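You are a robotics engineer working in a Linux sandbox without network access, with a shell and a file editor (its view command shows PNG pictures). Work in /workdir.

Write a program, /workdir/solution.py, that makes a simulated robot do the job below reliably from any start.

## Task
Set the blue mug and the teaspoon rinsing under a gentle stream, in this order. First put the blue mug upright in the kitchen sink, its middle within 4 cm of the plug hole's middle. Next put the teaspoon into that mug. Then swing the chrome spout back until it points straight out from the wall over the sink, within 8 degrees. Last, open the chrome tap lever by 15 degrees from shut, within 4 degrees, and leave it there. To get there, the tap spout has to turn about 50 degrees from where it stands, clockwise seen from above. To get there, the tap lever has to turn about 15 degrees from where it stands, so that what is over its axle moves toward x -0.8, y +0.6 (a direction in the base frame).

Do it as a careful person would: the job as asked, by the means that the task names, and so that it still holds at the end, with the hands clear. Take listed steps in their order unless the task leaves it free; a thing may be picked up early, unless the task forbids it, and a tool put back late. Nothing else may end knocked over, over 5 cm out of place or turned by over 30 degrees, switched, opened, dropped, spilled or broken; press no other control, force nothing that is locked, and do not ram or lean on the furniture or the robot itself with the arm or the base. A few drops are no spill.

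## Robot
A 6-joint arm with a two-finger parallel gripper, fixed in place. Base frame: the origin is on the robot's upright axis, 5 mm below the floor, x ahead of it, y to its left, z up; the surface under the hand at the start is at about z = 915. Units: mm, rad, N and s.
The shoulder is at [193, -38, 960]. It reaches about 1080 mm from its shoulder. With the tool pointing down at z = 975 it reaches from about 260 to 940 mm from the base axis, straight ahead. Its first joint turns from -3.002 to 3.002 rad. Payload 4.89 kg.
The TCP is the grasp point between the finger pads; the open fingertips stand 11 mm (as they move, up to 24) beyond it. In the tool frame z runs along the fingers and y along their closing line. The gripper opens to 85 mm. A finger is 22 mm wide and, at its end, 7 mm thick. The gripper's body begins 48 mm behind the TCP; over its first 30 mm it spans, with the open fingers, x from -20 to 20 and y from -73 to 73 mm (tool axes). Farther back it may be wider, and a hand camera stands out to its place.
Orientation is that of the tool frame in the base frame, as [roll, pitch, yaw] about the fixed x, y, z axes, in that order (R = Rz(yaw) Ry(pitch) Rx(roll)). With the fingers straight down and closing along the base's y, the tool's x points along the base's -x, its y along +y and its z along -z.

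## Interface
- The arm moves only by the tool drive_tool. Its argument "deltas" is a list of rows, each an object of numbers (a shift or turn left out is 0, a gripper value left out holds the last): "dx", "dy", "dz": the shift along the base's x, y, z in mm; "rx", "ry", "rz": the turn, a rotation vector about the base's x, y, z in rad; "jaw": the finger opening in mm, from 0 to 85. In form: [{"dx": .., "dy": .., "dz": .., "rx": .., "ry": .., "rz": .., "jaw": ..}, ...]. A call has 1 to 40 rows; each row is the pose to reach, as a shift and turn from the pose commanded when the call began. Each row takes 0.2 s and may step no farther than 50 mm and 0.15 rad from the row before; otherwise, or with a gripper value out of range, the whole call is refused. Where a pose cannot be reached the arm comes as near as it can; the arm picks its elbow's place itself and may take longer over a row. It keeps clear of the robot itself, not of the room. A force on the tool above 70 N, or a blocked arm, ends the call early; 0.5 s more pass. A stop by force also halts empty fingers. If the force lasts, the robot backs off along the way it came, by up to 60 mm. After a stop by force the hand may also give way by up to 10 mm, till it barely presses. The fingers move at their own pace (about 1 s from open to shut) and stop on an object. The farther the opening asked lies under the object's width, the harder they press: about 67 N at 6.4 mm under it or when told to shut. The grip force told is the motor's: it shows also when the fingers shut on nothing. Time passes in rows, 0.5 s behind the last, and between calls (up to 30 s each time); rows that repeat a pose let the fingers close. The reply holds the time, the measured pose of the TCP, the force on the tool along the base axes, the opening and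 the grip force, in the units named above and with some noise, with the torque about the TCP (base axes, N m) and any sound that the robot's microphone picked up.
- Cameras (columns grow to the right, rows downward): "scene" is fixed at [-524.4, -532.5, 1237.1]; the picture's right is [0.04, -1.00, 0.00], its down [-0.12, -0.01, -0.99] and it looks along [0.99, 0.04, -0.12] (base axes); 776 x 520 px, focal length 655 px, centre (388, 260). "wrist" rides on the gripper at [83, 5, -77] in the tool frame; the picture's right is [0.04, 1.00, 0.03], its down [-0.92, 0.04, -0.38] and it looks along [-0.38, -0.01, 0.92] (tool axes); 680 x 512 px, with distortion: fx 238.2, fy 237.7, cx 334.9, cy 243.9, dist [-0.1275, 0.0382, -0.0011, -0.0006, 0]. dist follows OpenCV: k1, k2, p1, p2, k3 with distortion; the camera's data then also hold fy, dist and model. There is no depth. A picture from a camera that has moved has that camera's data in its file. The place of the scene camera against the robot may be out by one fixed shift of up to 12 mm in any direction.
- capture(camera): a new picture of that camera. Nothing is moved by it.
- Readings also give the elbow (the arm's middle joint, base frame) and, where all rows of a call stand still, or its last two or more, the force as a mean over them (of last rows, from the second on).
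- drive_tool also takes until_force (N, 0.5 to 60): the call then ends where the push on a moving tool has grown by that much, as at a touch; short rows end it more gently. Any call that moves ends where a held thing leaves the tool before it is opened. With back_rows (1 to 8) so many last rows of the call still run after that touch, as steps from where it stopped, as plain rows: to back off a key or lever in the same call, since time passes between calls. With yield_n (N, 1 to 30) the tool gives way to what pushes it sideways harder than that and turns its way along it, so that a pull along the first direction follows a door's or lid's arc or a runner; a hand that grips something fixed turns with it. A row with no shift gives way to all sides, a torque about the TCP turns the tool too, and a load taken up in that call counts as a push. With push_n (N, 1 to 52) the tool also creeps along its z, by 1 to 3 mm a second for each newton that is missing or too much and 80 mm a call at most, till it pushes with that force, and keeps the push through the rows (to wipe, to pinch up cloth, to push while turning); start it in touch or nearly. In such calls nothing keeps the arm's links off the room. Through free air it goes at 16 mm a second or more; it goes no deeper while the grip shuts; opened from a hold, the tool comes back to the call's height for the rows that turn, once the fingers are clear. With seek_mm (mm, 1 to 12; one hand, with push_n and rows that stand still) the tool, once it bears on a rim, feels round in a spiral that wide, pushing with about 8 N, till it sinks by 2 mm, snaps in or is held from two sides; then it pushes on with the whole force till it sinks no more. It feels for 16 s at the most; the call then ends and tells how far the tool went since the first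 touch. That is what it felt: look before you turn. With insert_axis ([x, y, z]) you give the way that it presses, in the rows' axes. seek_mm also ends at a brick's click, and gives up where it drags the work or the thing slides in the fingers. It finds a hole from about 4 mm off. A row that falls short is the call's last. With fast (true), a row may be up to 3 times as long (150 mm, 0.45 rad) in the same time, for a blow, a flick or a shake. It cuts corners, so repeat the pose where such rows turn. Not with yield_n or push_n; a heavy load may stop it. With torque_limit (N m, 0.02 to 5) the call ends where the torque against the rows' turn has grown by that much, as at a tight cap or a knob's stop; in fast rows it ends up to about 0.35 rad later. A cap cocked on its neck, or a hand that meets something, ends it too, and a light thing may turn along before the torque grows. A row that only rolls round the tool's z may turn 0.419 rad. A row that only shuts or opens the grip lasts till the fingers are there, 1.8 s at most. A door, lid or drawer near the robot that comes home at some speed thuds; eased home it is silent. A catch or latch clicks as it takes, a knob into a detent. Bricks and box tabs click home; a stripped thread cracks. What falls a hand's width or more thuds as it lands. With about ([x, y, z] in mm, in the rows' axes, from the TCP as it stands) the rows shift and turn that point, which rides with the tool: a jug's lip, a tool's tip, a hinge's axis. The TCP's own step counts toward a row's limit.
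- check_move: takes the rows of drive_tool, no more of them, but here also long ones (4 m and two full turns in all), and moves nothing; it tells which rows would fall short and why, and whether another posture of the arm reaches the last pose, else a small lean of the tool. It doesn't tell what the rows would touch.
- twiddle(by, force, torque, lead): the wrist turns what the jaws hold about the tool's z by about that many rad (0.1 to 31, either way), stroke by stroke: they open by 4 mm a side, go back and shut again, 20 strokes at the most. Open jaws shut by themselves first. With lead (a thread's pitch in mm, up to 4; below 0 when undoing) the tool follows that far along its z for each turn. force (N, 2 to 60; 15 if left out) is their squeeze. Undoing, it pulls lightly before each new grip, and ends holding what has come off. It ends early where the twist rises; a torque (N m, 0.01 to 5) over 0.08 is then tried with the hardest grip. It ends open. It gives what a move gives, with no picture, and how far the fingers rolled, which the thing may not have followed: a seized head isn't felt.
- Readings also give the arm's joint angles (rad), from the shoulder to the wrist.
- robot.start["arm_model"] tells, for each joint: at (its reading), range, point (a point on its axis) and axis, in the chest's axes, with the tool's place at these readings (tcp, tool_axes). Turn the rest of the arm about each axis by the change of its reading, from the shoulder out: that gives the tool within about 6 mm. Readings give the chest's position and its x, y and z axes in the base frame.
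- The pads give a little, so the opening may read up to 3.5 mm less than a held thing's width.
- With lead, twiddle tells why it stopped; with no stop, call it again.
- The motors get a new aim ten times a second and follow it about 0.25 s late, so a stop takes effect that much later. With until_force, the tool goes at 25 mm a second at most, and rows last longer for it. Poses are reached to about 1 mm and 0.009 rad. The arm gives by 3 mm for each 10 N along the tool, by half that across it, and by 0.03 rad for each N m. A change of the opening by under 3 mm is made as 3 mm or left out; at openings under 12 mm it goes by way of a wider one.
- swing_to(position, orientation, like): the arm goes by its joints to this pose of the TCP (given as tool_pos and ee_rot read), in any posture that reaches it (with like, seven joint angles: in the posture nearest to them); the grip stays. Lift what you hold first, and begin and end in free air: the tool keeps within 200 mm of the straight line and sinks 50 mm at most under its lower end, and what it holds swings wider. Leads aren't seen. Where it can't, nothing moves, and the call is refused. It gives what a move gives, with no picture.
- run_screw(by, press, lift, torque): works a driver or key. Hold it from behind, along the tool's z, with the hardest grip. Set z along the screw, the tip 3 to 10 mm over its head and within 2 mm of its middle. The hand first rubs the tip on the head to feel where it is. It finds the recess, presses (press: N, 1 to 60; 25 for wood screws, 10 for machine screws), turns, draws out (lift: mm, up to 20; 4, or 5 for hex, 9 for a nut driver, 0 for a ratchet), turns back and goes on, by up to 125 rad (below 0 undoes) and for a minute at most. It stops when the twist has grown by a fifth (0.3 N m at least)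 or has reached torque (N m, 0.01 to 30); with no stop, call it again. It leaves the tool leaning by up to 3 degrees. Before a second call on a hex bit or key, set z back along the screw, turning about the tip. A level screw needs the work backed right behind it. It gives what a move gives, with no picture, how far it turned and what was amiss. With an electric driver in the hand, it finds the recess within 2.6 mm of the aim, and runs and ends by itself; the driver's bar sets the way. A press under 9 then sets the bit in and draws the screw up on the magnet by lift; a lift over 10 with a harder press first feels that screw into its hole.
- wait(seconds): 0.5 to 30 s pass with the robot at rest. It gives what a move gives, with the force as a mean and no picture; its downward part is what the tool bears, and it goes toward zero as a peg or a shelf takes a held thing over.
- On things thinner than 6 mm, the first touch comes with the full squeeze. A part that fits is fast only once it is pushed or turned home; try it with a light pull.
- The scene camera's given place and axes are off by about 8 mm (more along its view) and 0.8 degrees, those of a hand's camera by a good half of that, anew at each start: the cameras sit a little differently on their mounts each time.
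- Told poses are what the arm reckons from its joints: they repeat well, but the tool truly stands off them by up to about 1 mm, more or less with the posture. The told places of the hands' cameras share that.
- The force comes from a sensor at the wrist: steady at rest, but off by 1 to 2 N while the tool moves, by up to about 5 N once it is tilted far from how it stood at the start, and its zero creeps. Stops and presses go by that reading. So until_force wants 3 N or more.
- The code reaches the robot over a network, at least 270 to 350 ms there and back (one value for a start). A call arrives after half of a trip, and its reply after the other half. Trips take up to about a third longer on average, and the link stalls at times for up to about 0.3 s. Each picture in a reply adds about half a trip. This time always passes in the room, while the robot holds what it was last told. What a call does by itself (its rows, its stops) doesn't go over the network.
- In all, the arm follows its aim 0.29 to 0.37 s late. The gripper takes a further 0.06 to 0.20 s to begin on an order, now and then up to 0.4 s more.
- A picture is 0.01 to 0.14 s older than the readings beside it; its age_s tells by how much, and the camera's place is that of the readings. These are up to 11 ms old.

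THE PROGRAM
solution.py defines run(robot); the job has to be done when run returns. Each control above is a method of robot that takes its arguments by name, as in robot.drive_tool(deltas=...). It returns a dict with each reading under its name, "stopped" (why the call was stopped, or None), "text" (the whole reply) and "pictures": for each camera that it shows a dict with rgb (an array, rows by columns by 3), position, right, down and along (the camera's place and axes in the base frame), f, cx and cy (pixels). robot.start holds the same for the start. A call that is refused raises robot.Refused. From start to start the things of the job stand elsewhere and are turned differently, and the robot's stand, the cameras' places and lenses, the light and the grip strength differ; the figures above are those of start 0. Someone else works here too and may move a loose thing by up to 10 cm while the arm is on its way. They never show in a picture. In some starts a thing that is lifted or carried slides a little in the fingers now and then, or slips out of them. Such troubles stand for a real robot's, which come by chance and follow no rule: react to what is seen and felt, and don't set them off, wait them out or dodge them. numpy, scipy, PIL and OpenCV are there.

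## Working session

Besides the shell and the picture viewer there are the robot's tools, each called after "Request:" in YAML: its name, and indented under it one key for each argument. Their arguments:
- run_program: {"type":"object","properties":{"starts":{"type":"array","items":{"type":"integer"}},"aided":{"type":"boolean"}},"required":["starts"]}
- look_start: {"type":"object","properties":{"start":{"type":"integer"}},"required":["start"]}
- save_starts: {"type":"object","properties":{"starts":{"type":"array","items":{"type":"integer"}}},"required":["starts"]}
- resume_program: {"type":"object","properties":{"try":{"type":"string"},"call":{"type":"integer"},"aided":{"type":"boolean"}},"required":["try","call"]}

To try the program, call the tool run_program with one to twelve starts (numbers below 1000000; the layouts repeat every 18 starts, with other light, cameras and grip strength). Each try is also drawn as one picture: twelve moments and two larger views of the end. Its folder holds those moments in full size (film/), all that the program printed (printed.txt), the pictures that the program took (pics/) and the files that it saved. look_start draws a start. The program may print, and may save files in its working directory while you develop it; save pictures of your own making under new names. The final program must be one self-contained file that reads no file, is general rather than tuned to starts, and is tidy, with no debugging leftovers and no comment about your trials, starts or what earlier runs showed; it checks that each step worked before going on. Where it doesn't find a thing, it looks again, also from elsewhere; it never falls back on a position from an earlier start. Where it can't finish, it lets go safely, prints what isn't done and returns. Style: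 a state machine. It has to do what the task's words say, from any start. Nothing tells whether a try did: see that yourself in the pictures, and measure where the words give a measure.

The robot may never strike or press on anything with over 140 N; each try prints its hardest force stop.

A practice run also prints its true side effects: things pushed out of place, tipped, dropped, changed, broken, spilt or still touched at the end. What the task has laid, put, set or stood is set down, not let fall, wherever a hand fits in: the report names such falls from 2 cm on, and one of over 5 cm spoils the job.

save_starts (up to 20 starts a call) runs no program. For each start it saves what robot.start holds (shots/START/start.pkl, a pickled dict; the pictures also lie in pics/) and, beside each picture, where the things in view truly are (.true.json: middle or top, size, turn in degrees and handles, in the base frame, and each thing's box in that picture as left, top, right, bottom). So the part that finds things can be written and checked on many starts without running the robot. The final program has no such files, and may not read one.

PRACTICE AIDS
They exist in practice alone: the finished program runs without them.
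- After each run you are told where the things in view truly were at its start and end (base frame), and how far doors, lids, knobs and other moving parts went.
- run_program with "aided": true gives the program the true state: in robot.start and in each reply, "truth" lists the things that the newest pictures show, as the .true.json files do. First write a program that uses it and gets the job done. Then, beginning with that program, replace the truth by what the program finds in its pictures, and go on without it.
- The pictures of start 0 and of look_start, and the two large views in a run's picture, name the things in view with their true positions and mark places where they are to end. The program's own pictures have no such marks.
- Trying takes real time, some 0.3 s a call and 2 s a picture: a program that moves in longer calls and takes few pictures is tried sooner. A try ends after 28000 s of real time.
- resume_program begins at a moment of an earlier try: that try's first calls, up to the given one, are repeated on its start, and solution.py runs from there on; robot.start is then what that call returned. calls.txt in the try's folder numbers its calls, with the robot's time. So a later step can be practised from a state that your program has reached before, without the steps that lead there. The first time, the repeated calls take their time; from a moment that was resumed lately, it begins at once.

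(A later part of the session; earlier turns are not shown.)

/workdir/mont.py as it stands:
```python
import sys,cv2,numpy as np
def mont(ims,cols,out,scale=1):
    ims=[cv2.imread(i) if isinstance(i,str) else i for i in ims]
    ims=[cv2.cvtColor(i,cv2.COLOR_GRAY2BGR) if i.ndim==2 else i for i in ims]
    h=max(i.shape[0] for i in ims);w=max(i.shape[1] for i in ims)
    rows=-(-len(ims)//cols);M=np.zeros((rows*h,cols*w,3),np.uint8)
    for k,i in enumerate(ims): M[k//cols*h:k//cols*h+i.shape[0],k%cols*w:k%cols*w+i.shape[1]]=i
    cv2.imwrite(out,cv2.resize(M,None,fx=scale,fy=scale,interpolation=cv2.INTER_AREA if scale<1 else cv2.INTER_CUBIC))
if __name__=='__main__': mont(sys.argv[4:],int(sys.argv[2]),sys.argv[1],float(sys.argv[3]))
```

Request:
run_program:
  starts: [18002,18004,18007,18009,18011,18016,18013,18012,18000,18003,18006,18017]

```text
start 18002: the program ran to its end; ended at 433 s after 237 calls; force stops 0; side effects: none; picture: runs/028_start18002/film.png
truly, at the start (base frame, mm): mug middle [541.0, 266.0, 964.0], turned 26.0 degrees; sink bowl inside top [698.0, -131.0, 747.0], turned -84.0 degrees; teaspoon middle [584.0, 171.0, 924.0], turned 1.0 degrees; tap spout middle [889.0, -170.0, 1189.0], turned to 50.0 degrees (shut 0.0, open 60.0); tap lever middle [939.0, -164.0, 989.0], turned to 0.0 degrees (shut 0.0, open 40.0); mug middle [442.0, 409.0, 964.0], turned -34.0 degrees
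truly, at the end (base frame, mm): mug middle [745.0, -119.0, 794.0], turned 27.0 degrees; sink bowl inside top [698.0, -131.0, 747.0], turned -84.0 degrees; teaspoon middle [724.0, -134.0, 811.0], turned 53.0 degrees; tap spout middle [855.0, -114.0, 1189.0], turned to 0.2 degrees (shut 0.0, open 60.0); tap lever middle [933.0, -165.0, 988.0], turned to 15.9 degrees (shut 0.0, open 40.0)
truly, parts that move: tap spout turns from 0 (shut) to 60 (open) degrees: 50 at the start, 0.2 to 50 on the way, 0.2 at the end; tap lever turns from 0 (shut) to 40 (open) degrees: 0 at the start, 0 to 15.9 on the way, 15.9 at the end; kettle lid turns from 0 (shut) to 82 (open) degrees: -0 at the start, -0 to -0 on the way, -0 at the end; kettle switch turns from 0 (shut) to 14 (open) degrees: 0 at the start, 0 to 0 on the way, 0 at the end; toaster browning dial turns from 0 (shut) to 250 (open) degrees: 100 at the start, 100 to 100 on the way, 100 at the end; toaster lever slides from 0 (shut) to 76 (open) mm: -0 at the start, -0 to -0 on the way, -0 at the end; toaster cancel button slides from 0 (shut) to 2 (open) mm: -0 at the start, -0 to -0 on the way, -0 at the end
pick_spoon: stopped in row 6: the held thing left the tool; the commanded pose is now the measured one
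Done.

start 18004: the program ran to its end; ended at 401 s after 207 calls; force stops 0; side effects: none; picture: runs/028_start18004/film.png
truly, at the start (base frame, mm): mug middle [585.0, 184.0, 967.0], turned -96.0 degrees; sink bowl inside top [588.0, -286.0, 749.0], turned -96.0 degrees; teaspoon middle [722.0, 84.0, 926.0], turned 7.0 degrees; tap spout middle [766.0, -366.0, 1191.0], turned to 50.0 degrees (shut 0.0, open 60.0); tap lever middle [815.0, -371.0, 991.0], turned to 0.0 degrees (shut 0.0, open 40.0)
truly, at the end (base frame, mm): mug middle [617.0, -306.0, 797.0], turned -96.0 degrees; sink bowl inside top [588.0, -286.0, 749.0], turned -96.0 degrees; teaspoon middle [608.0, -297.0, 816.0], turned 34.0 degrees; tap spout middle [745.0, -303.0, 1191.0], turned to -0.2 degrees (shut 0.0, open 60.0); tap lever middle [810.0, -371.0, 990.0], turned to 16.1 degrees (shut 0.0, open 40.0); noodle cup middle [443.0, 83.0, 967.0], turned -56.0 degrees
truly, parts that move: tap spout turns from 0 (shut) to 60 (open) degrees: 50 at the start, -0.2 to 50 on the way, -0.2 at the end; tap lever turns from 0 (shut) to 40 (open) degrees: 0 at the start, 0 to 16.1 on the way, 16.1 at the end; kettle lid turns from 0 (shut) to 82 (open) degrees: -0 at the start, -0 to -0 on the way, -0 at the end; kettle switch turns from 0 (shut) to 14 (open) degrees: 0 at the start, 0 to 0 on the way, 0 at the end; toaster browning dial turns from 0 (shut) to 250 (open) degrees: 100 at the start, 100 to 100 on the way, 100 at the end; toaster lever slides from 0 (shut) to 76 (open) mm: -0 at the start, -0 to -0 on the way, -0 at the end; toaster cancel button slides from 0 (shut) to 2 (open) mm: -0 at the start, -0 to -0 on the way, -0 at the end
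Done.

start 18007: the program ran to its end; ended at 397 s after 211 calls; force stops 0; side effects: none; picture: runs/028_start18007/film.png
truly, at the start (base frame, mm): mug middle [652.0, 325.0, 951.0], turned 76.0 degrees; sink bowl inside top [661.0, -271.0, 734.0], turned -92.0 degrees; teaspoon middle [570.0, 73.0, 911.0], turned 43.0 degrees; tap spout middle [843.0, -337.0, 1176.0], turned to 50.0 degrees (shut 0.0, open 60.0); tap lever middle [893.0, -339.0, 976.0], turned to 0.0 degrees (shut 0.0, open 40.0)
truly, at the end (base frame, mm): mug middle [696.0, -252.0, 781.0], turned 79.0 degrees; sink bowl inside top [661.0, -271.0, 734.0], turned -92.0 degrees; teaspoon middle [688.0, -276.0, 798.0], turned 53.0 degrees; tap spout middle [818.0, -277.0, 1176.0], turned to 0.0 degrees (shut 0.0, open 60.0); tap lever middle [888.0, -339.0, 975.0], turned to 15.2 degrees (shut 0.0, open 40.0)
truly, parts that move: tap spout turns from 0 (shut) to 60 (open) degrees: 50 at the start, 0 to 50 on the way, 0 at the end; tap lever turns from 0 (shut) to 40 (open) degrees: 0 at the start, 0 to 15.2 on the way, 15.2 at the end; kettle switch turns from 0 (shut) to 14 (open) degrees: 0 at the start, 0 to 0 on the way, 0 at the end; kettle lid turns from 0 (shut) to 82 (open) degrees: -0 at the start, -0 to -0 on the way, -0 at the end; toaster browning dial turns from 0 (shut) to 250 (open) degrees: 100 at the start, 100 to 100 on the way, 100 at the end; toaster lever slides from 0 (shut) to 76 (open) mm: -0 at the start, -0 to -0 on the way, -0 at the end; toaster cancel button slides from 0 (shut) to 2 (open) mm: -0 at the start, -0 to -0 on the way, -0 at the end
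Done.

start 18009: the program ran to its end; ended at 398 s after 217 calls; force stops 0; side effects: none; picture: runs/028_start18009/film.png
truly, at the start (base frame, mm): mug middle [546.0, 307.0, 951.0], turned -65.0 degrees; sink bowl inside top [677.0, -190.0, 733.0], turned -84.0 degrees; teaspoon middle [378.0, 154.0, 910.0], turned -90.0 degrees; tap spout middle [867.0, -231.0, 1176.0], turned to 50.0 degrees (shut 0.0, open 60.0); tap lever middle [917.0, -227.0, 975.0], turned to 0.0 degrees (shut 0.0, open 40.0); mug middle [419.0, 452.0, 951.0], turned -34.0 degrees; toilet roll middle [524.0, 508.0, 952.0], turned 65.0 degrees; paperback middle [661.0, 158.0, 992.0], turned 152.0 degrees
truly, at the end (base frame, mm): mug middle [717.0, -203.0, 781.0], turned -61.0 degrees; sink bowl inside top [677.0, -190.0, 733.0], turned -84.0 degrees; teaspoon middle [712.0, -180.0, 798.0], turned -114.0 degrees; tap spout middle [834.0, -175.0, 1176.0], turned to 0.3 degrees (shut 0.0, open 60.0); tap lever middle [912.0, -227.0, 975.0], turned to 14.4 degrees (shut 0.0, open 40.0); paperback middle [661.0, 158.0, 992.0], turned 152.0 degrees
truly, parts that move: tap spout turns from 0 (shut) to 60 (open) degrees: 50 at the start, 0.3 to 50 on the way, 0.3 at the end; tap lever turns from 0 (shut) to 40 (open) degrees: 0 at the start, 0 to 14.4 on the way, 14.4 at the end; kettle lid turns from 0 (shut) to 82 (open) degrees: -0 at the start, -0 to -0 on the way, -0 at the end; kettle switch turns from 0 (shut) to 14 (open) degrees: 0 at the start, 0 to 0 on the way, 0 at the end; toaster browning dial turns from 0 (shut) to 250 (open) degrees: 100 at the start, 100 to 100 on the way, 100 at the end; toaster lever slides from 0 (shut) to 76 (open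) mm: -0 at the start, -0 to -0 on the way, -0 at the end; toaster cancel button slides from 0 (shut) to 2 (open) mm: -0 at the start, -0 to -0 on the way, -0 at the end
Done.

start 18011: the program ran to its end; ended at 385 s after 207 calls; force stops 0; side effects: none; picture: runs/028_start18011/film.png
truly, at the start (base frame, mm): mug middle [628.0, 301.0, 964.0], turned -56.0 degrees; sink bowl inside top [682.0, -158.0, 746.0], turned -87.0 degrees; teaspoon middle [471.0, 146.0, 923.0], turned 13.0 degrees; tap spout middle [870.0, -209.0, 1188.0], turned to 50.0 degrees (shut 0.0, open 60.0); tap lever middle [920.0, -206.0, 988.0], turned to 0.0 degrees (shut 0.0, open 40.0)
truly, at the end (base frame, mm): mug middle [723.0, -171.0, 794.0], turned -54.0 degrees; sink bowl inside top [682.0, -158.0, 746.0], turned -87.0 degrees; teaspoon middle [698.0, -172.0, 816.0], turned 48.0 degrees; tap spout middle [839.0, -150.0, 1188.0], turned to -0.1 degrees (shut 0.0, open 60.0); tap lever middle [915.0, -206.0, 987.0], turned to 15.2 degrees (shut 0.0, open 40.0); energy drink can middle [738.0, 186.0, 977.0], turned 99.0 degrees
truly, parts that move: tap spout turns from 0 (shut) to 60 (open) degrees: 50 at the start, -0.1 to 50.1 on the way, -0.1 at the end; tap lever turns from 0 (shut) to 40 (open) degrees: 0 at the start, 0 to 15.2 on the way, 15.2 at the end; kettle lid turns from 0 (shut) to 82 (open) degrees: -0 at the start, -0 to -0 on the way, -0 at the end; kettle switch turns from 0 (shut) to 14 (open) degrees: 0 at the start, 0 to 0 on the way, 0 at the end; toaster browning dial turns from 0 (shut) to 250 (open) degrees: 100 at the start, 100 to 100 on the way, 100 at the end; toaster lever slides from 0 (shut) to 76 (open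) mm: -0 at the start, -0 to -0 on the way, -0 at the end; toaster cancel button slides from 0 (shut) to 2 (open) mm: -0 at the start, -0 to -0 on the way, -0 at the end
Done.

start 18016: the program ran to its end; ended at 405 s after 211 calls; force stops 0; side effects: none; picture: runs/028_start18016/film.png
truly, at the start (base frame, mm): mug middle [631.0, 273.0, 962.0], turned -87.0 degrees; sink bowl inside top [662.0, -203.0, 744.0], turned -87.0 degrees; teaspoon middle [463.0, 106.0, 921.0], turned 147.0 degrees; tap spout middle [850.0, -252.0, 1187.0], turned to 50.0 degrees (shut 0.0, open 60.0); tap lever middle [900.0, -249.0, 986.0], turned to 0.0 degrees (shut 0.0, open 40.0)
truly, at the end (base frame, mm): mug middle [689.0, -218.0, 792.0], turned -98.0 degrees; sink bowl inside top [662.0, -203.0, 744.0], turned -87.0 degrees; teaspoon middle [692.0, -221.0, 815.0], turned 92.0 degrees; tap spout middle [819.0, -193.0, 1187.0], turned to -0.6 degrees (shut 0.0, open 60.0); tap lever middle [895.0, -249.0, 985.0], turned to 15.8 degrees (shut 0.0, open 40.0)
truly, parts that move: tap spout turns from 0 (shut) to 60 (open) degrees: 50 at the start, -0.6 to 50 on the way, -0.6 at the end; tap lever turns from 0 (shut) to 40 (open) degrees: 0 at the start, 0 to 15.8 on the way, 15.8 at the end; kettle lid turns from 0 (shut) to 82 (open) degrees: -0 at the start, -0 to -0 on the way, -0 at the end; kettle switch turns from 0 (shut) to 14 (open) degrees: -0 at the start, -0 to -0 on the way, -0 at the end; toaster browning dial turns from 0 (shut) to 250 (open) degrees: 100 at the start, 100 to 100 on the way, 100 at the end; toaster lever slides from 0 (shut) to 76 (open) mm: -0 at the start, -0 to -0 on the way, -0 at the end
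Done.

start 18013: the program ran to its end; ended at 399 s after 213 calls; force stops 0; side effects: none; picture: runs/028_start18013/film.png
truly, at the start (base frame, mm): mug middle [506.0, 360.0, 951.0], turned 180.0 degrees; sink bowl inside top [701.0, -193.0, 734.0], turned -84.0 degrees; teaspoon middle [458.0, 123.0, 911.0], turned -24.0 degrees; tap spout middle [891.0, -233.0, 1176.0], turned to 50.0 degrees (shut 0.0, open 60.0); tap lever middle [941.0, -228.0, 975.0], turned to 0.0 degrees (shut 0.0, open 40.0); lid middle [594.0, 203.0, 1028.0], turned 32.0 degrees; energy drink can middle [415.0, 256.0, 965.0], turned 28.0 degrees
truly, at the end (base frame, mm): mug middle [716.0, -185.0, 781.0], turned 163.0 degrees; sink bowl inside top [701.0, -193.0, 734.0], turned -84.0 degrees; teaspoon middle [729.0, -198.0, 798.0], turned 63.0 degrees; tap spout middle [857.0, -177.0, 1176.0], turned to 0.2 degrees (shut 0.0, open 60.0); tap lever middle [936.0, -229.0, 975.0], turned to 14.6 degrees (shut 0.0, open 40.0); lid middle [594.0, 203.0, 1028.0], turned 32.0 degrees; stain powder tub middle [594.0, 203.0, 966.0], turned 32.0 degrees
truly, parts that move: tap spout turns from 0 (shut) to 60 (open) degrees: 50 at the start, 0.2 to 50 on the way, 0.2 at the end; tap lever turns from 0 (shut) to 40 (open) degrees: 0 at the start, 0 to 14.6 on the way, 14.6 at the end; second spray bottle trigger turns from 0 (shut) to 20 (open) degrees: -0 at the start, -0 to -0 on the way, -0 at the end; kettle switch turns from 0 (shut) to 14 (open) degrees: 0 at the start, 0 to 0 on the way, 0 at the end; kettle lid turns from 0 (shut) to 82 (open) degrees: -0 at the start, -0 to -0 on the way, -0 at the end; toaster lever slides from 0 (shut) to 76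 (open) mm: -0 at the start, -0 to -0 on the way, -0 at the end; toaster browning dial turns from 0 (shut) to 250 (open) degrees: 100 at the start, 100 to 100 on the way, 100 at the end; toaster cancel button slides from 0 (shut) to 2 (open) mm: -0 at the start, -0 to -0 on the way, -0 at the end
Done.

start 18012: the program ran to its end; ended at 398 s after 223 calls; force stops 0; side effects: none; picture: runs/028_start18012/film.png
truly, at the start (base frame, mm): mug middle [658.0, 256.0, 962.0], turned 10.0 degrees; sink bowl inside top [679.0, -223.0, 745.0], turned -92.0 degrees; teaspoon middle [447.0, 201.0, 922.0], turned -177.0 degrees; tap spout middle [862.0, -290.0, 1187.0], turned to 50.0 degrees (shut 0.0, open 60.0); tap lever middle [912.0, -291.0, 987.0], turned to 0.0 degrees (shut 0.0, open 40.0)
truly, at the end (base frame, mm): mug middle [729.0, -222.0, 792.0], turned 11.0 degrees; sink bowl inside top [679.0, -223.0, 745.0], turned -92.0 degrees; teaspoon middle [718.0, -219.0, 809.0], turned -142.0 degrees; tap spout middle [836.0, -229.0, 1187.0], turned to 0.2 degrees (shut 0.0, open 60.0); tap lever middle [907.0, -291.0, 986.0], turned to 14.8 degrees (shut 0.0, open 40.0); energy drink can middle [748.0, 123.0, 976.0], turned 158.0 degrees
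truly, parts that move: tap spout turns from 0 (shut) to 60 (open) degrees: 50 at the start, 0.2 to 50.1 on the way, 0.2 at the end; tap lever turns from 0 (shut) to 40 (open) degrees: 0 at the start, 0 to 14.8 on the way, 14.8 at the end; kettle switch turns from 0 (shut) to 14 (open) degrees: -0 at the start, -0 to -0 on the way, -0 at the end; kettle lid turns from 0 (shut) to 82 (open) degrees: -0 at the start, -0 to -0 on the way, -0 at the end; toaster browning dial turns from 0 (shut) to 250 (open) degrees: 100 at the start, 100 to 100 on the way, 100 at the end; toaster lever slides from 0 (shut) to 76 (open) mm: -0 at the start, -0 to -0 on the way, -0 at the end; third spray bottle trigger turns from 0 (shut) to 20 (open) degrees: -0 at the start, -0 to -0 on the way, -0 at the end
pick_spoon: something was in the way
Done.

start 18000: the program ran to its end; ended at 409 s after 217 calls; force stops 0; side effects: none; picture: runs/028_start18000/film.png
truly, at the start (base frame, mm): mug middle [688.0, -16.0, 962.0], turned 26.0 degrees; sink bowl inside top [336.0, -547.0, 745.0], turned -131.0 degrees; teaspoon middle [472.0, -181.0, 922.0], turned 24.0 degrees; tap spout middle [438.0, -713.0, 1187.0], turned to 50.0 degrees (shut 0.0, open 60.0); tap lever middle [476.0, -745.0, 987.0], turned to 0.0 degrees (shut 0.0, open 40.0); noodle cup middle [500.0, -18.0, 963.0], turned 30.0 degrees; mug middle [545.0, 99.0, 962.0], turned -81.0 degrees
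truly, at the end (base frame, mm): mug middle [375.0, -558.0, 792.0], turned 27.0 degrees; sink bowl inside top [336.0, -547.0, 745.0], turned -131.0 degrees; teaspoon middle [351.0, -569.0, 809.0], turned 19.0 degrees; tap spout middle [456.0, -649.0, 1187.0], turned to -0.1 degrees (shut 0.0, open 60.0); tap lever middle [472.0, -742.0, 986.0], turned to 15.4 degrees (shut 0.0, open 40.0)
truly, parts that move: tap spout turns from 0 (shut) to 60 (open) degrees: 50 at the start, -0.1 to 50 on the way, -0.1 at the end; tap lever turns from 0 (shut) to 40 (open) degrees: 0 at the start, 0 to 15.4 on the way, 15.4 at the end; kettle lid turns from 0 (shut) to 82 (open) degrees: -0 at the start, -0 to -0 on the way, -0 at the end; kettle switch turns from 0 (shut) to 14 (open) degrees: 0 at the start, 0 to 0 on the way, 0 at the end; toaster browning dial turns from 0 (shut) to 250 (open) degrees: 100 at the start, 100 to 100 on the way, 100 at the end; toaster lever slides from 0 (shut) to 76 (open) mm: -0 at the start, -0 to -0 on the way, -0 at the end; toaster cancel button slides from 0 (shut) to 2 (open) mm: -0 at the start, -0 to -0 on the way, -0 at the end
Done.

start 18003: the program ran to its end; ended at 388 s after 209 calls; force stops 0; side effects: none; picture: runs/028_start18003/film.png
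truly, at the start (base frame, mm): mug middle [374.0, 411.0, 957.0], turned 132.0 degrees; sink bowl inside top [708.0, 243.0, 740.0], turned -50.0 degrees; teaspoon middle [513.0, 527.0, 917.0], turned 143.0 degrees; tap spout middle [888.0, 315.0, 1182.0], turned to 50.0 degrees (shut 0.0, open 60.0); tap lever middle [927.0, 347.0, 982.0], turned to 0.0 degrees (shut 0.0, open 40.0)
truly, at the end (base frame, mm): mug middle [729.0, 280.0, 787.0], turned 102.0 degrees; sink bowl inside top [708.0, 243.0, 740.0], turned -50.0 degrees; teaspoon middle [746.0, 247.0, 810.0], turned 131.0 degrees; tap spout middle [828.0, 344.0, 1182.0], turned to -1.0 degrees (shut 0.0, open 60.0); tap lever middle [923.0, 344.0, 981.0], turned to 14.8 degrees (shut 0.0, open 40.0)
truly, parts that move: tap spout turns from 0 (shut) to 60 (open) degrees: 50 at the start, -1 to 50 on the way, -1 at the end; tap lever turns from 0 (shut) to 40 (open) degrees: 0 at the start, 0 to 14.8 on the way, 14.8 at the end; kettle switch turns from 0 (shut) to 14 (open) degrees: 0 at the start, 0 to 0 on the way, 0 at the end; kettle lid turns from 0 (shut) to 82 (open) degrees: -0 at the start, -0 to -0 on the way, -0 at the end; toaster browning dial turns from 0 (shut) to 250 (open) degrees: 100 at the start, 100 to 100 on the way, 100 at the end; toaster lever slides from 0 (shut) to 76 (open) mm: -0 at the start, -0 to -0 on the way, -0 at the end; toaster cancel button slides from 0 (shut) to 2 (open) mm: -0 at the start, -0 to -0 on the way, -0 at the end
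Done.

start 18006: the program ran to its end; ended at 373 s after 215 calls; force stops 0; side effects: none; picture: runs/028_start18006/film.png
truly, at the start (base frame, mm): mug middle [495.0, 277.0, 954.0], turned 169.0 degrees; sink bowl inside top [703.0, -262.0, 736.0], turned -90.0 degrees; teaspoon middle [677.0, 110.0, 914.0], turned -12.0 degrees; tap spout middle [888.0, -321.0, 1179.0], turned to 50.0 degrees (shut 0.0, open 60.0); tap lever middle [938.0, -321.0, 978.0], turned to 0.0 degrees (shut 0.0, open 40.0)
truly, at the end (base frame, mm): mug middle [717.0, -254.0, 784.0], turned 154.0 degrees; sink bowl inside top [703.0, -262.0, 736.0], turned -90.0 degrees; teaspoon middle [739.0, -255.0, 801.0], turned -134.0 degrees; tap spout middle [860.0, -261.0, 1179.0], turned to 0.0 degrees (shut 0.0, open 60.0); tap lever middle [933.0, -321.0, 978.0], turned to 15.6 degrees (shut 0.0, open 40.0)
truly, parts that move: tap spout turns from 0 (shut) to 60 (open) degrees: 50 at the start, 0 to 50 on the way, 0 at the end; tap lever turns from 0 (shut) to 40 (open) degrees: 0 at the start, 0 to 15.6 on the way, 15.6 at the end; kettle lid turns from 0 (shut) to 82 (open) degrees: -0 at the start, -0 to -0 on the way, -0 at the end; kettle switch turns from 0 (shut) to 14 (open) degrees: 0 at the start, 0 to 0 on the way, 0 at the end; toaster lever slides from 0 (shut) to 76 (open) mm: -0 at the start, -0 to -0 on the way, -0 at the end; toaster browning dial turns from 0 (shut) to 250 (open) degrees: 100 at the start, 100 to 100 on the way, 100 at the end
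Done.

start 18017: the program ran to its end; ended at 411 s after 211 calls; force stops 0; side effects: none; picture: runs/028_start18017/film.png
truly, at the start (base frame, mm): mug middle [644.0, 86.0, 949.0], turned 117.0 degrees; sink bowl inside top [656.0, -299.0, 732.0], turned -93.0 degrees; teaspoon middle [492.0, 105.0, 909.0], turned 67.0 degrees; tap spout middle [837.0, -369.0, 1174.0], turned to 50.0 degrees (shut 0.0, open 60.0); tap lever middle [887.0, -372.0, 974.0], turned to 0.0 degrees (shut 0.0, open 40.0)
truly, at the end (base frame, mm): mug middle [679.0, -285.0, 779.0], turned 116.0 degrees; sink bowl inside top [656.0, -299.0, 732.0], turned -93.0 degrees; teaspoon middle [684.0, -310.0, 796.0], turned 71.0 degrees; tap spout middle [813.0, -307.0, 1174.0], turned to -0.5 degrees (shut 0.0, open 60.0); tap lever middle [882.0, -372.0, 973.0], turned to 16.1 degrees (shut 0.0, open 40.0)
truly, parts that move: tap spout turns from 0 (shut) to 60 (open) degrees: 50 at the start, -0.5 to 50 on the way, -0.5 at the end; tap lever turns from 0 (shut) to 40 (open) degrees: 0 at the start, 0 to 16.1 on the way, 16.1 at the end; kettle lid turns from 0 (shut) to 82 (open) degrees: -0 at the start, -0 to -0 on the way, -0 at the end; kettle switch turns from 0 (shut) to 14 (open) degrees: 0 at the start, 0 to 0 on the way, 0 at the end; toaster lever slides from 0 (shut) to 76 (open) mm: -0 at the start, -0 to -0 on the way, -0 at the end; toaster browning dial turns from 0 (shut) to 250 (open) degrees: 100 at the start, 100 to 100 on the way, 100 at the end; toaster cancel button slides from 0 (shut) to 2 (open) mm: -0 at the start, -0 to -0 on the way, -0 at the end
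Done.
```

```bash
cd /workdir && python3 - <<'E'
import numpy as np
D={18002:((698,-131,-84),(745,-119,794,27),(724,-134,811),747),
18004:((588,-286,-96),(617,-306,797,-96),(608,-297,816),749),
18007:((661,-271,-92),(696,-252,781,79),(688,-276,798),734),
18009:((677,-190,-84),(717,-203,781,-61),(712,-180,798),733),
18011:((682,-158,-87),(723,-171,794,-54),(698,-172,816),746),
18016:((662,-203,-87),(689,-218,792,-98),(692,-221,815),744),
18013:((701,-193,-84),(716,-185,781,163),(729,-198,798),734),
18012:((679,-223,-92),(729,-222,792,11),(718,-219,809),745),
18000:((336,-547,-131),(375,-558,792,27),(351,-569,809),745),
18003:((708,243,-50),(729,280,787,102),(746,247,810),740),
18006:((703,-262,-90),(717,-254,784,154),(739,-255,801),736),
18017:((656,-299,-93),(679,-285,779,116),(684,-310,796),732)}
h=lambda a:np.array([np.cos(np.radians(a)),np.sin(np.radians(a))])
for k,(s,m,sp,z) in D.items():
    d=np.array(s[:2])+30*h(s[2]+90); ax=np.array(m[:2])-19*h(m[3])
    print(k,'middle-hole %.0f axis-hole %.0f over floor %d'%(np.linalg.norm(m[:2]-d),np.linalg.norm(ax-d),m[2]-z), 'spoon-axis %.0f dz %d'%(np.linalg.norm(sp[:2]-ax),sp[2]-m[2]))
import glob,json,cv2
from mont import mont
ims=[]
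for run,P in (('028_start18012',[447,201,922.]),('028_start18002',[584,171,924.])):
    row=[]
    for f in sorted(glob.glob(f'runs/{run}/pics/*_wrist.json'))[30:]:
        c=json.load(open(f)); p=np.array(P)-c['position']
        if np.linalg.norm(p)<330:
            im=cv2.imread(f.replace('.json','.png')); cv2.putText(im,run[-5:]+' '+f.split('/')[-1][:3],(10,30),0,1,(0,255,255),2); row.append(im); print(f,c['position'])
    ims+=row[:6]
mont(ims,3,'v/x.png',0.62)
E
sed -n 118,150p runs/028_start18012/calls.txt
```

```text
18002 middle-hole 19 axis-hole 0 over floor 47 spoon-axis 8 dz 17
18004 middle-hole 17 axis-hole 2 over floor 48 spoon-axis 15 dz 19
18007 middle-hole 21 axis-hole 2 over floor 47 spoon-axis 7 dz 17
18009 middle-hole 19 axis-hole 1 over floor 48 spoon-axis 8 dz 17
18011 middle-hole 18 axis-hole 1 over floor 48 spoon-axis 21 dz 22
18016 middle-hole 17 axis-hole 2 over floor 48 spoon-axis 22 dz 23
18013 middle-hole 16 axis-hole 3 over floor 47 spoon-axis 9 dz 17
18012 middle-hole 20 axis-hole 2 over floor 47 spoon-axis 10 dz 17
18000 middle-hole 19 axis-hole 1 over floor 47 spoon-axis 7 dz 17
18003 middle-hole 18 axis-hole 2 over floor 47 spoon-axis 19 dz 23
18006 middle-hole 18 axis-hole 1 over floor 48 spoon-axis 9 dz 17
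18017 middle-hole 17 axis-hole 2 over floor 47 spoon-axis 9 dz 17
runs/028_start18012/pics/146_wrist.json [470.8, 146.8, 1104.7]
runs/028_start18012/pics/149_wrist.json [398.5, 168.0, 1105.4]
runs/028_start18012/pics/153_wrist.json [483.1, 205.9, 1104.3]
runs/028_start18012/pics/163_wrist.json [506.8, 149.0, 1105.2]
runs/028_start18012/pics/166_wrist.json [433.0, 172.0, 1105.6]
runs/028_start18012/pics/170_wrist.json [534.8, 240.8, 1104.4]
runs/028_start18002/pics/146_wrist.json [616.9, 121.4, 1108.1]
runs/028_start18002/pics/149_wrist.json [541.0, 133.4, 1107.5]
runs/028_start18002/pics/152_wrist.json [529.0, 189.4, 1108.3]
runs/028_start18002/pics/156_wrist.json [587.5, 236.0, 1107.8]
runs/028_start18002/pics/160_wrist.json [423.8, 170.8, 1027.8]
runs/028_start18002/pics/172_wrist.json [569.7, 120.5, 1107.2]
runs/028_start18002/pics/175_wrist.json [495.7, 133.9, 1107.9]
runs/028_start18002/pics/179_wrist.json [519.3, 185.3, 1107.5]
runs/028_start18002/pics/182_wrist.json [578.5, 231.6, 1107.6]
runs/028_start18002/pics/186_wrist.json [418.8, 167.5, 1028.1]
runs/028_start18002/pics/208_wrist.json [676.3, -24.1, 1027.2]
118 183.2 s check_move
119 185.6 s drive_tool
120 185.9 s capture
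121 186.5 s check_move
122 188.5 s drive_tool
123 188.8 s capture
124 191.8 s drive_tool
125 192.1 s check_move
126 194.7 s drive_tool
127 195.1 s capture
128 197.8 s drive_tool
129 201.2 s drive_tool
130 203.2 s drive_tool
131 205.3 s drive_tool
132 205.7 s check_move
133 208.1 s drive_tool
134 210.3 s drive_tool
135 210.6 s capture
136 211.2 s check_move
137 213.2 s drive_tool
138 213.5 s capture
139 216.5 s drive_tool
140 216.8 s check_move
141 219.5 s drive_tool
142 219.8 s capture
143 222.2 s drive_tool
144 227.5 s drive_tool
145 229.7 s drive_tool
146 232.3 s drive_tool
147 232.8 s check_move
148 238.8 s drive_tool
149 240.8 s drive_tool
150 241.1 s capture
```

View /workdir/v/x.png

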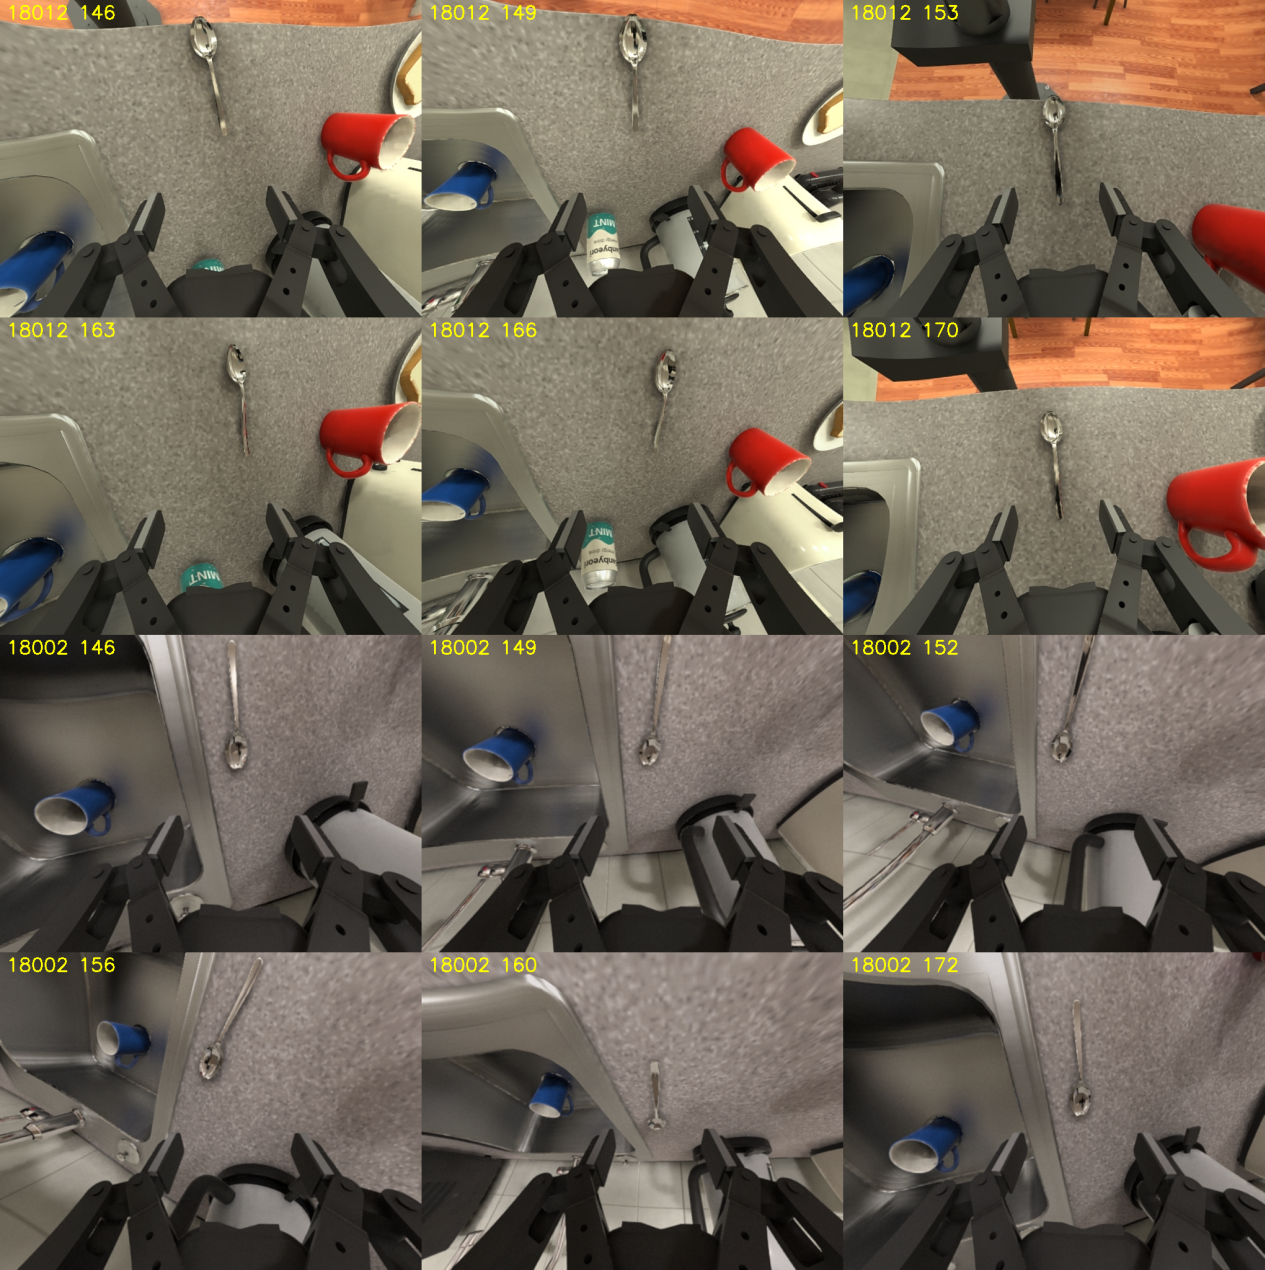

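```bash
cd /workdir && cmp solution.py runs/028_start18017/solution.py && echo "same as tested"; grep -nE "DEBUG|DBG|note\(|trace|open\(|pickle|truth|imwrite" solution.py; grep -nE "^\s*#" solution.py; grep -n "print(" solution.py; python3 -c "import solution; print(solution.run)"
```

```text
same as tested
16:# The sink unit in its own frame (mm): origin over the bowl's middle at counter height, x toward the wall.
24:# The counter left of the sink is mapped from pictures; the arm keeps out of the boxes around it.
33:# The robot: where its first two axes meet (base frame), and balls that fill its hand (tool frame).
527:    # The sink's rim and the counter's edge run through the whole plane, which a spoon doesn't.
706:        # The rod's back mirrors the tiles, so its dark core lies a little in front of its axis.
714:# A pose is (x, y, z, tilt x, tilt y, spin) in the sink frame: the tool points down, is spun about
715:# the upright (at 0 its camera is away from the wall) and is then tilted by a level rotation vector.
944:        # Beyond half a turn, a rotation vector has to go on growing rather than flip over.
1063:# Survey poses as x, y, z, spin, lean and heading of the lean (degrees), over the sink and over the counter.
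1070:# Places on the counter and in the sink that get a close look if the survey doesn't show the teaspoon.
1075:# Grips on the teaspoon: the lean, the camera's side, and how far behind the spoon's middle.
1101:# Where the job goes on after a setback. States that aren't listed are simply tried again.
1160:    # Getting to know the place
1222:    # The mug
1294:        # If the mug isn't in the sink, it may now stand anywhere on the counter.
1299:    # The teaspoon
1364:        # Near the counter's edge the spoon is lifted inward, so that it doesn't hang over the floor.
1431:        # The flat end of the handle holds best; the round bowl is favoured only on every third attempt.
1488:    # The tap
1136:                print(f"{state.value}: {setback}")
1142:        print("Done." if state is State.DONE else "Not done: " + "; ".join(STEPS[self.steps_done:]) + ".")
<function run at 0x7f4bb8727d80>
```

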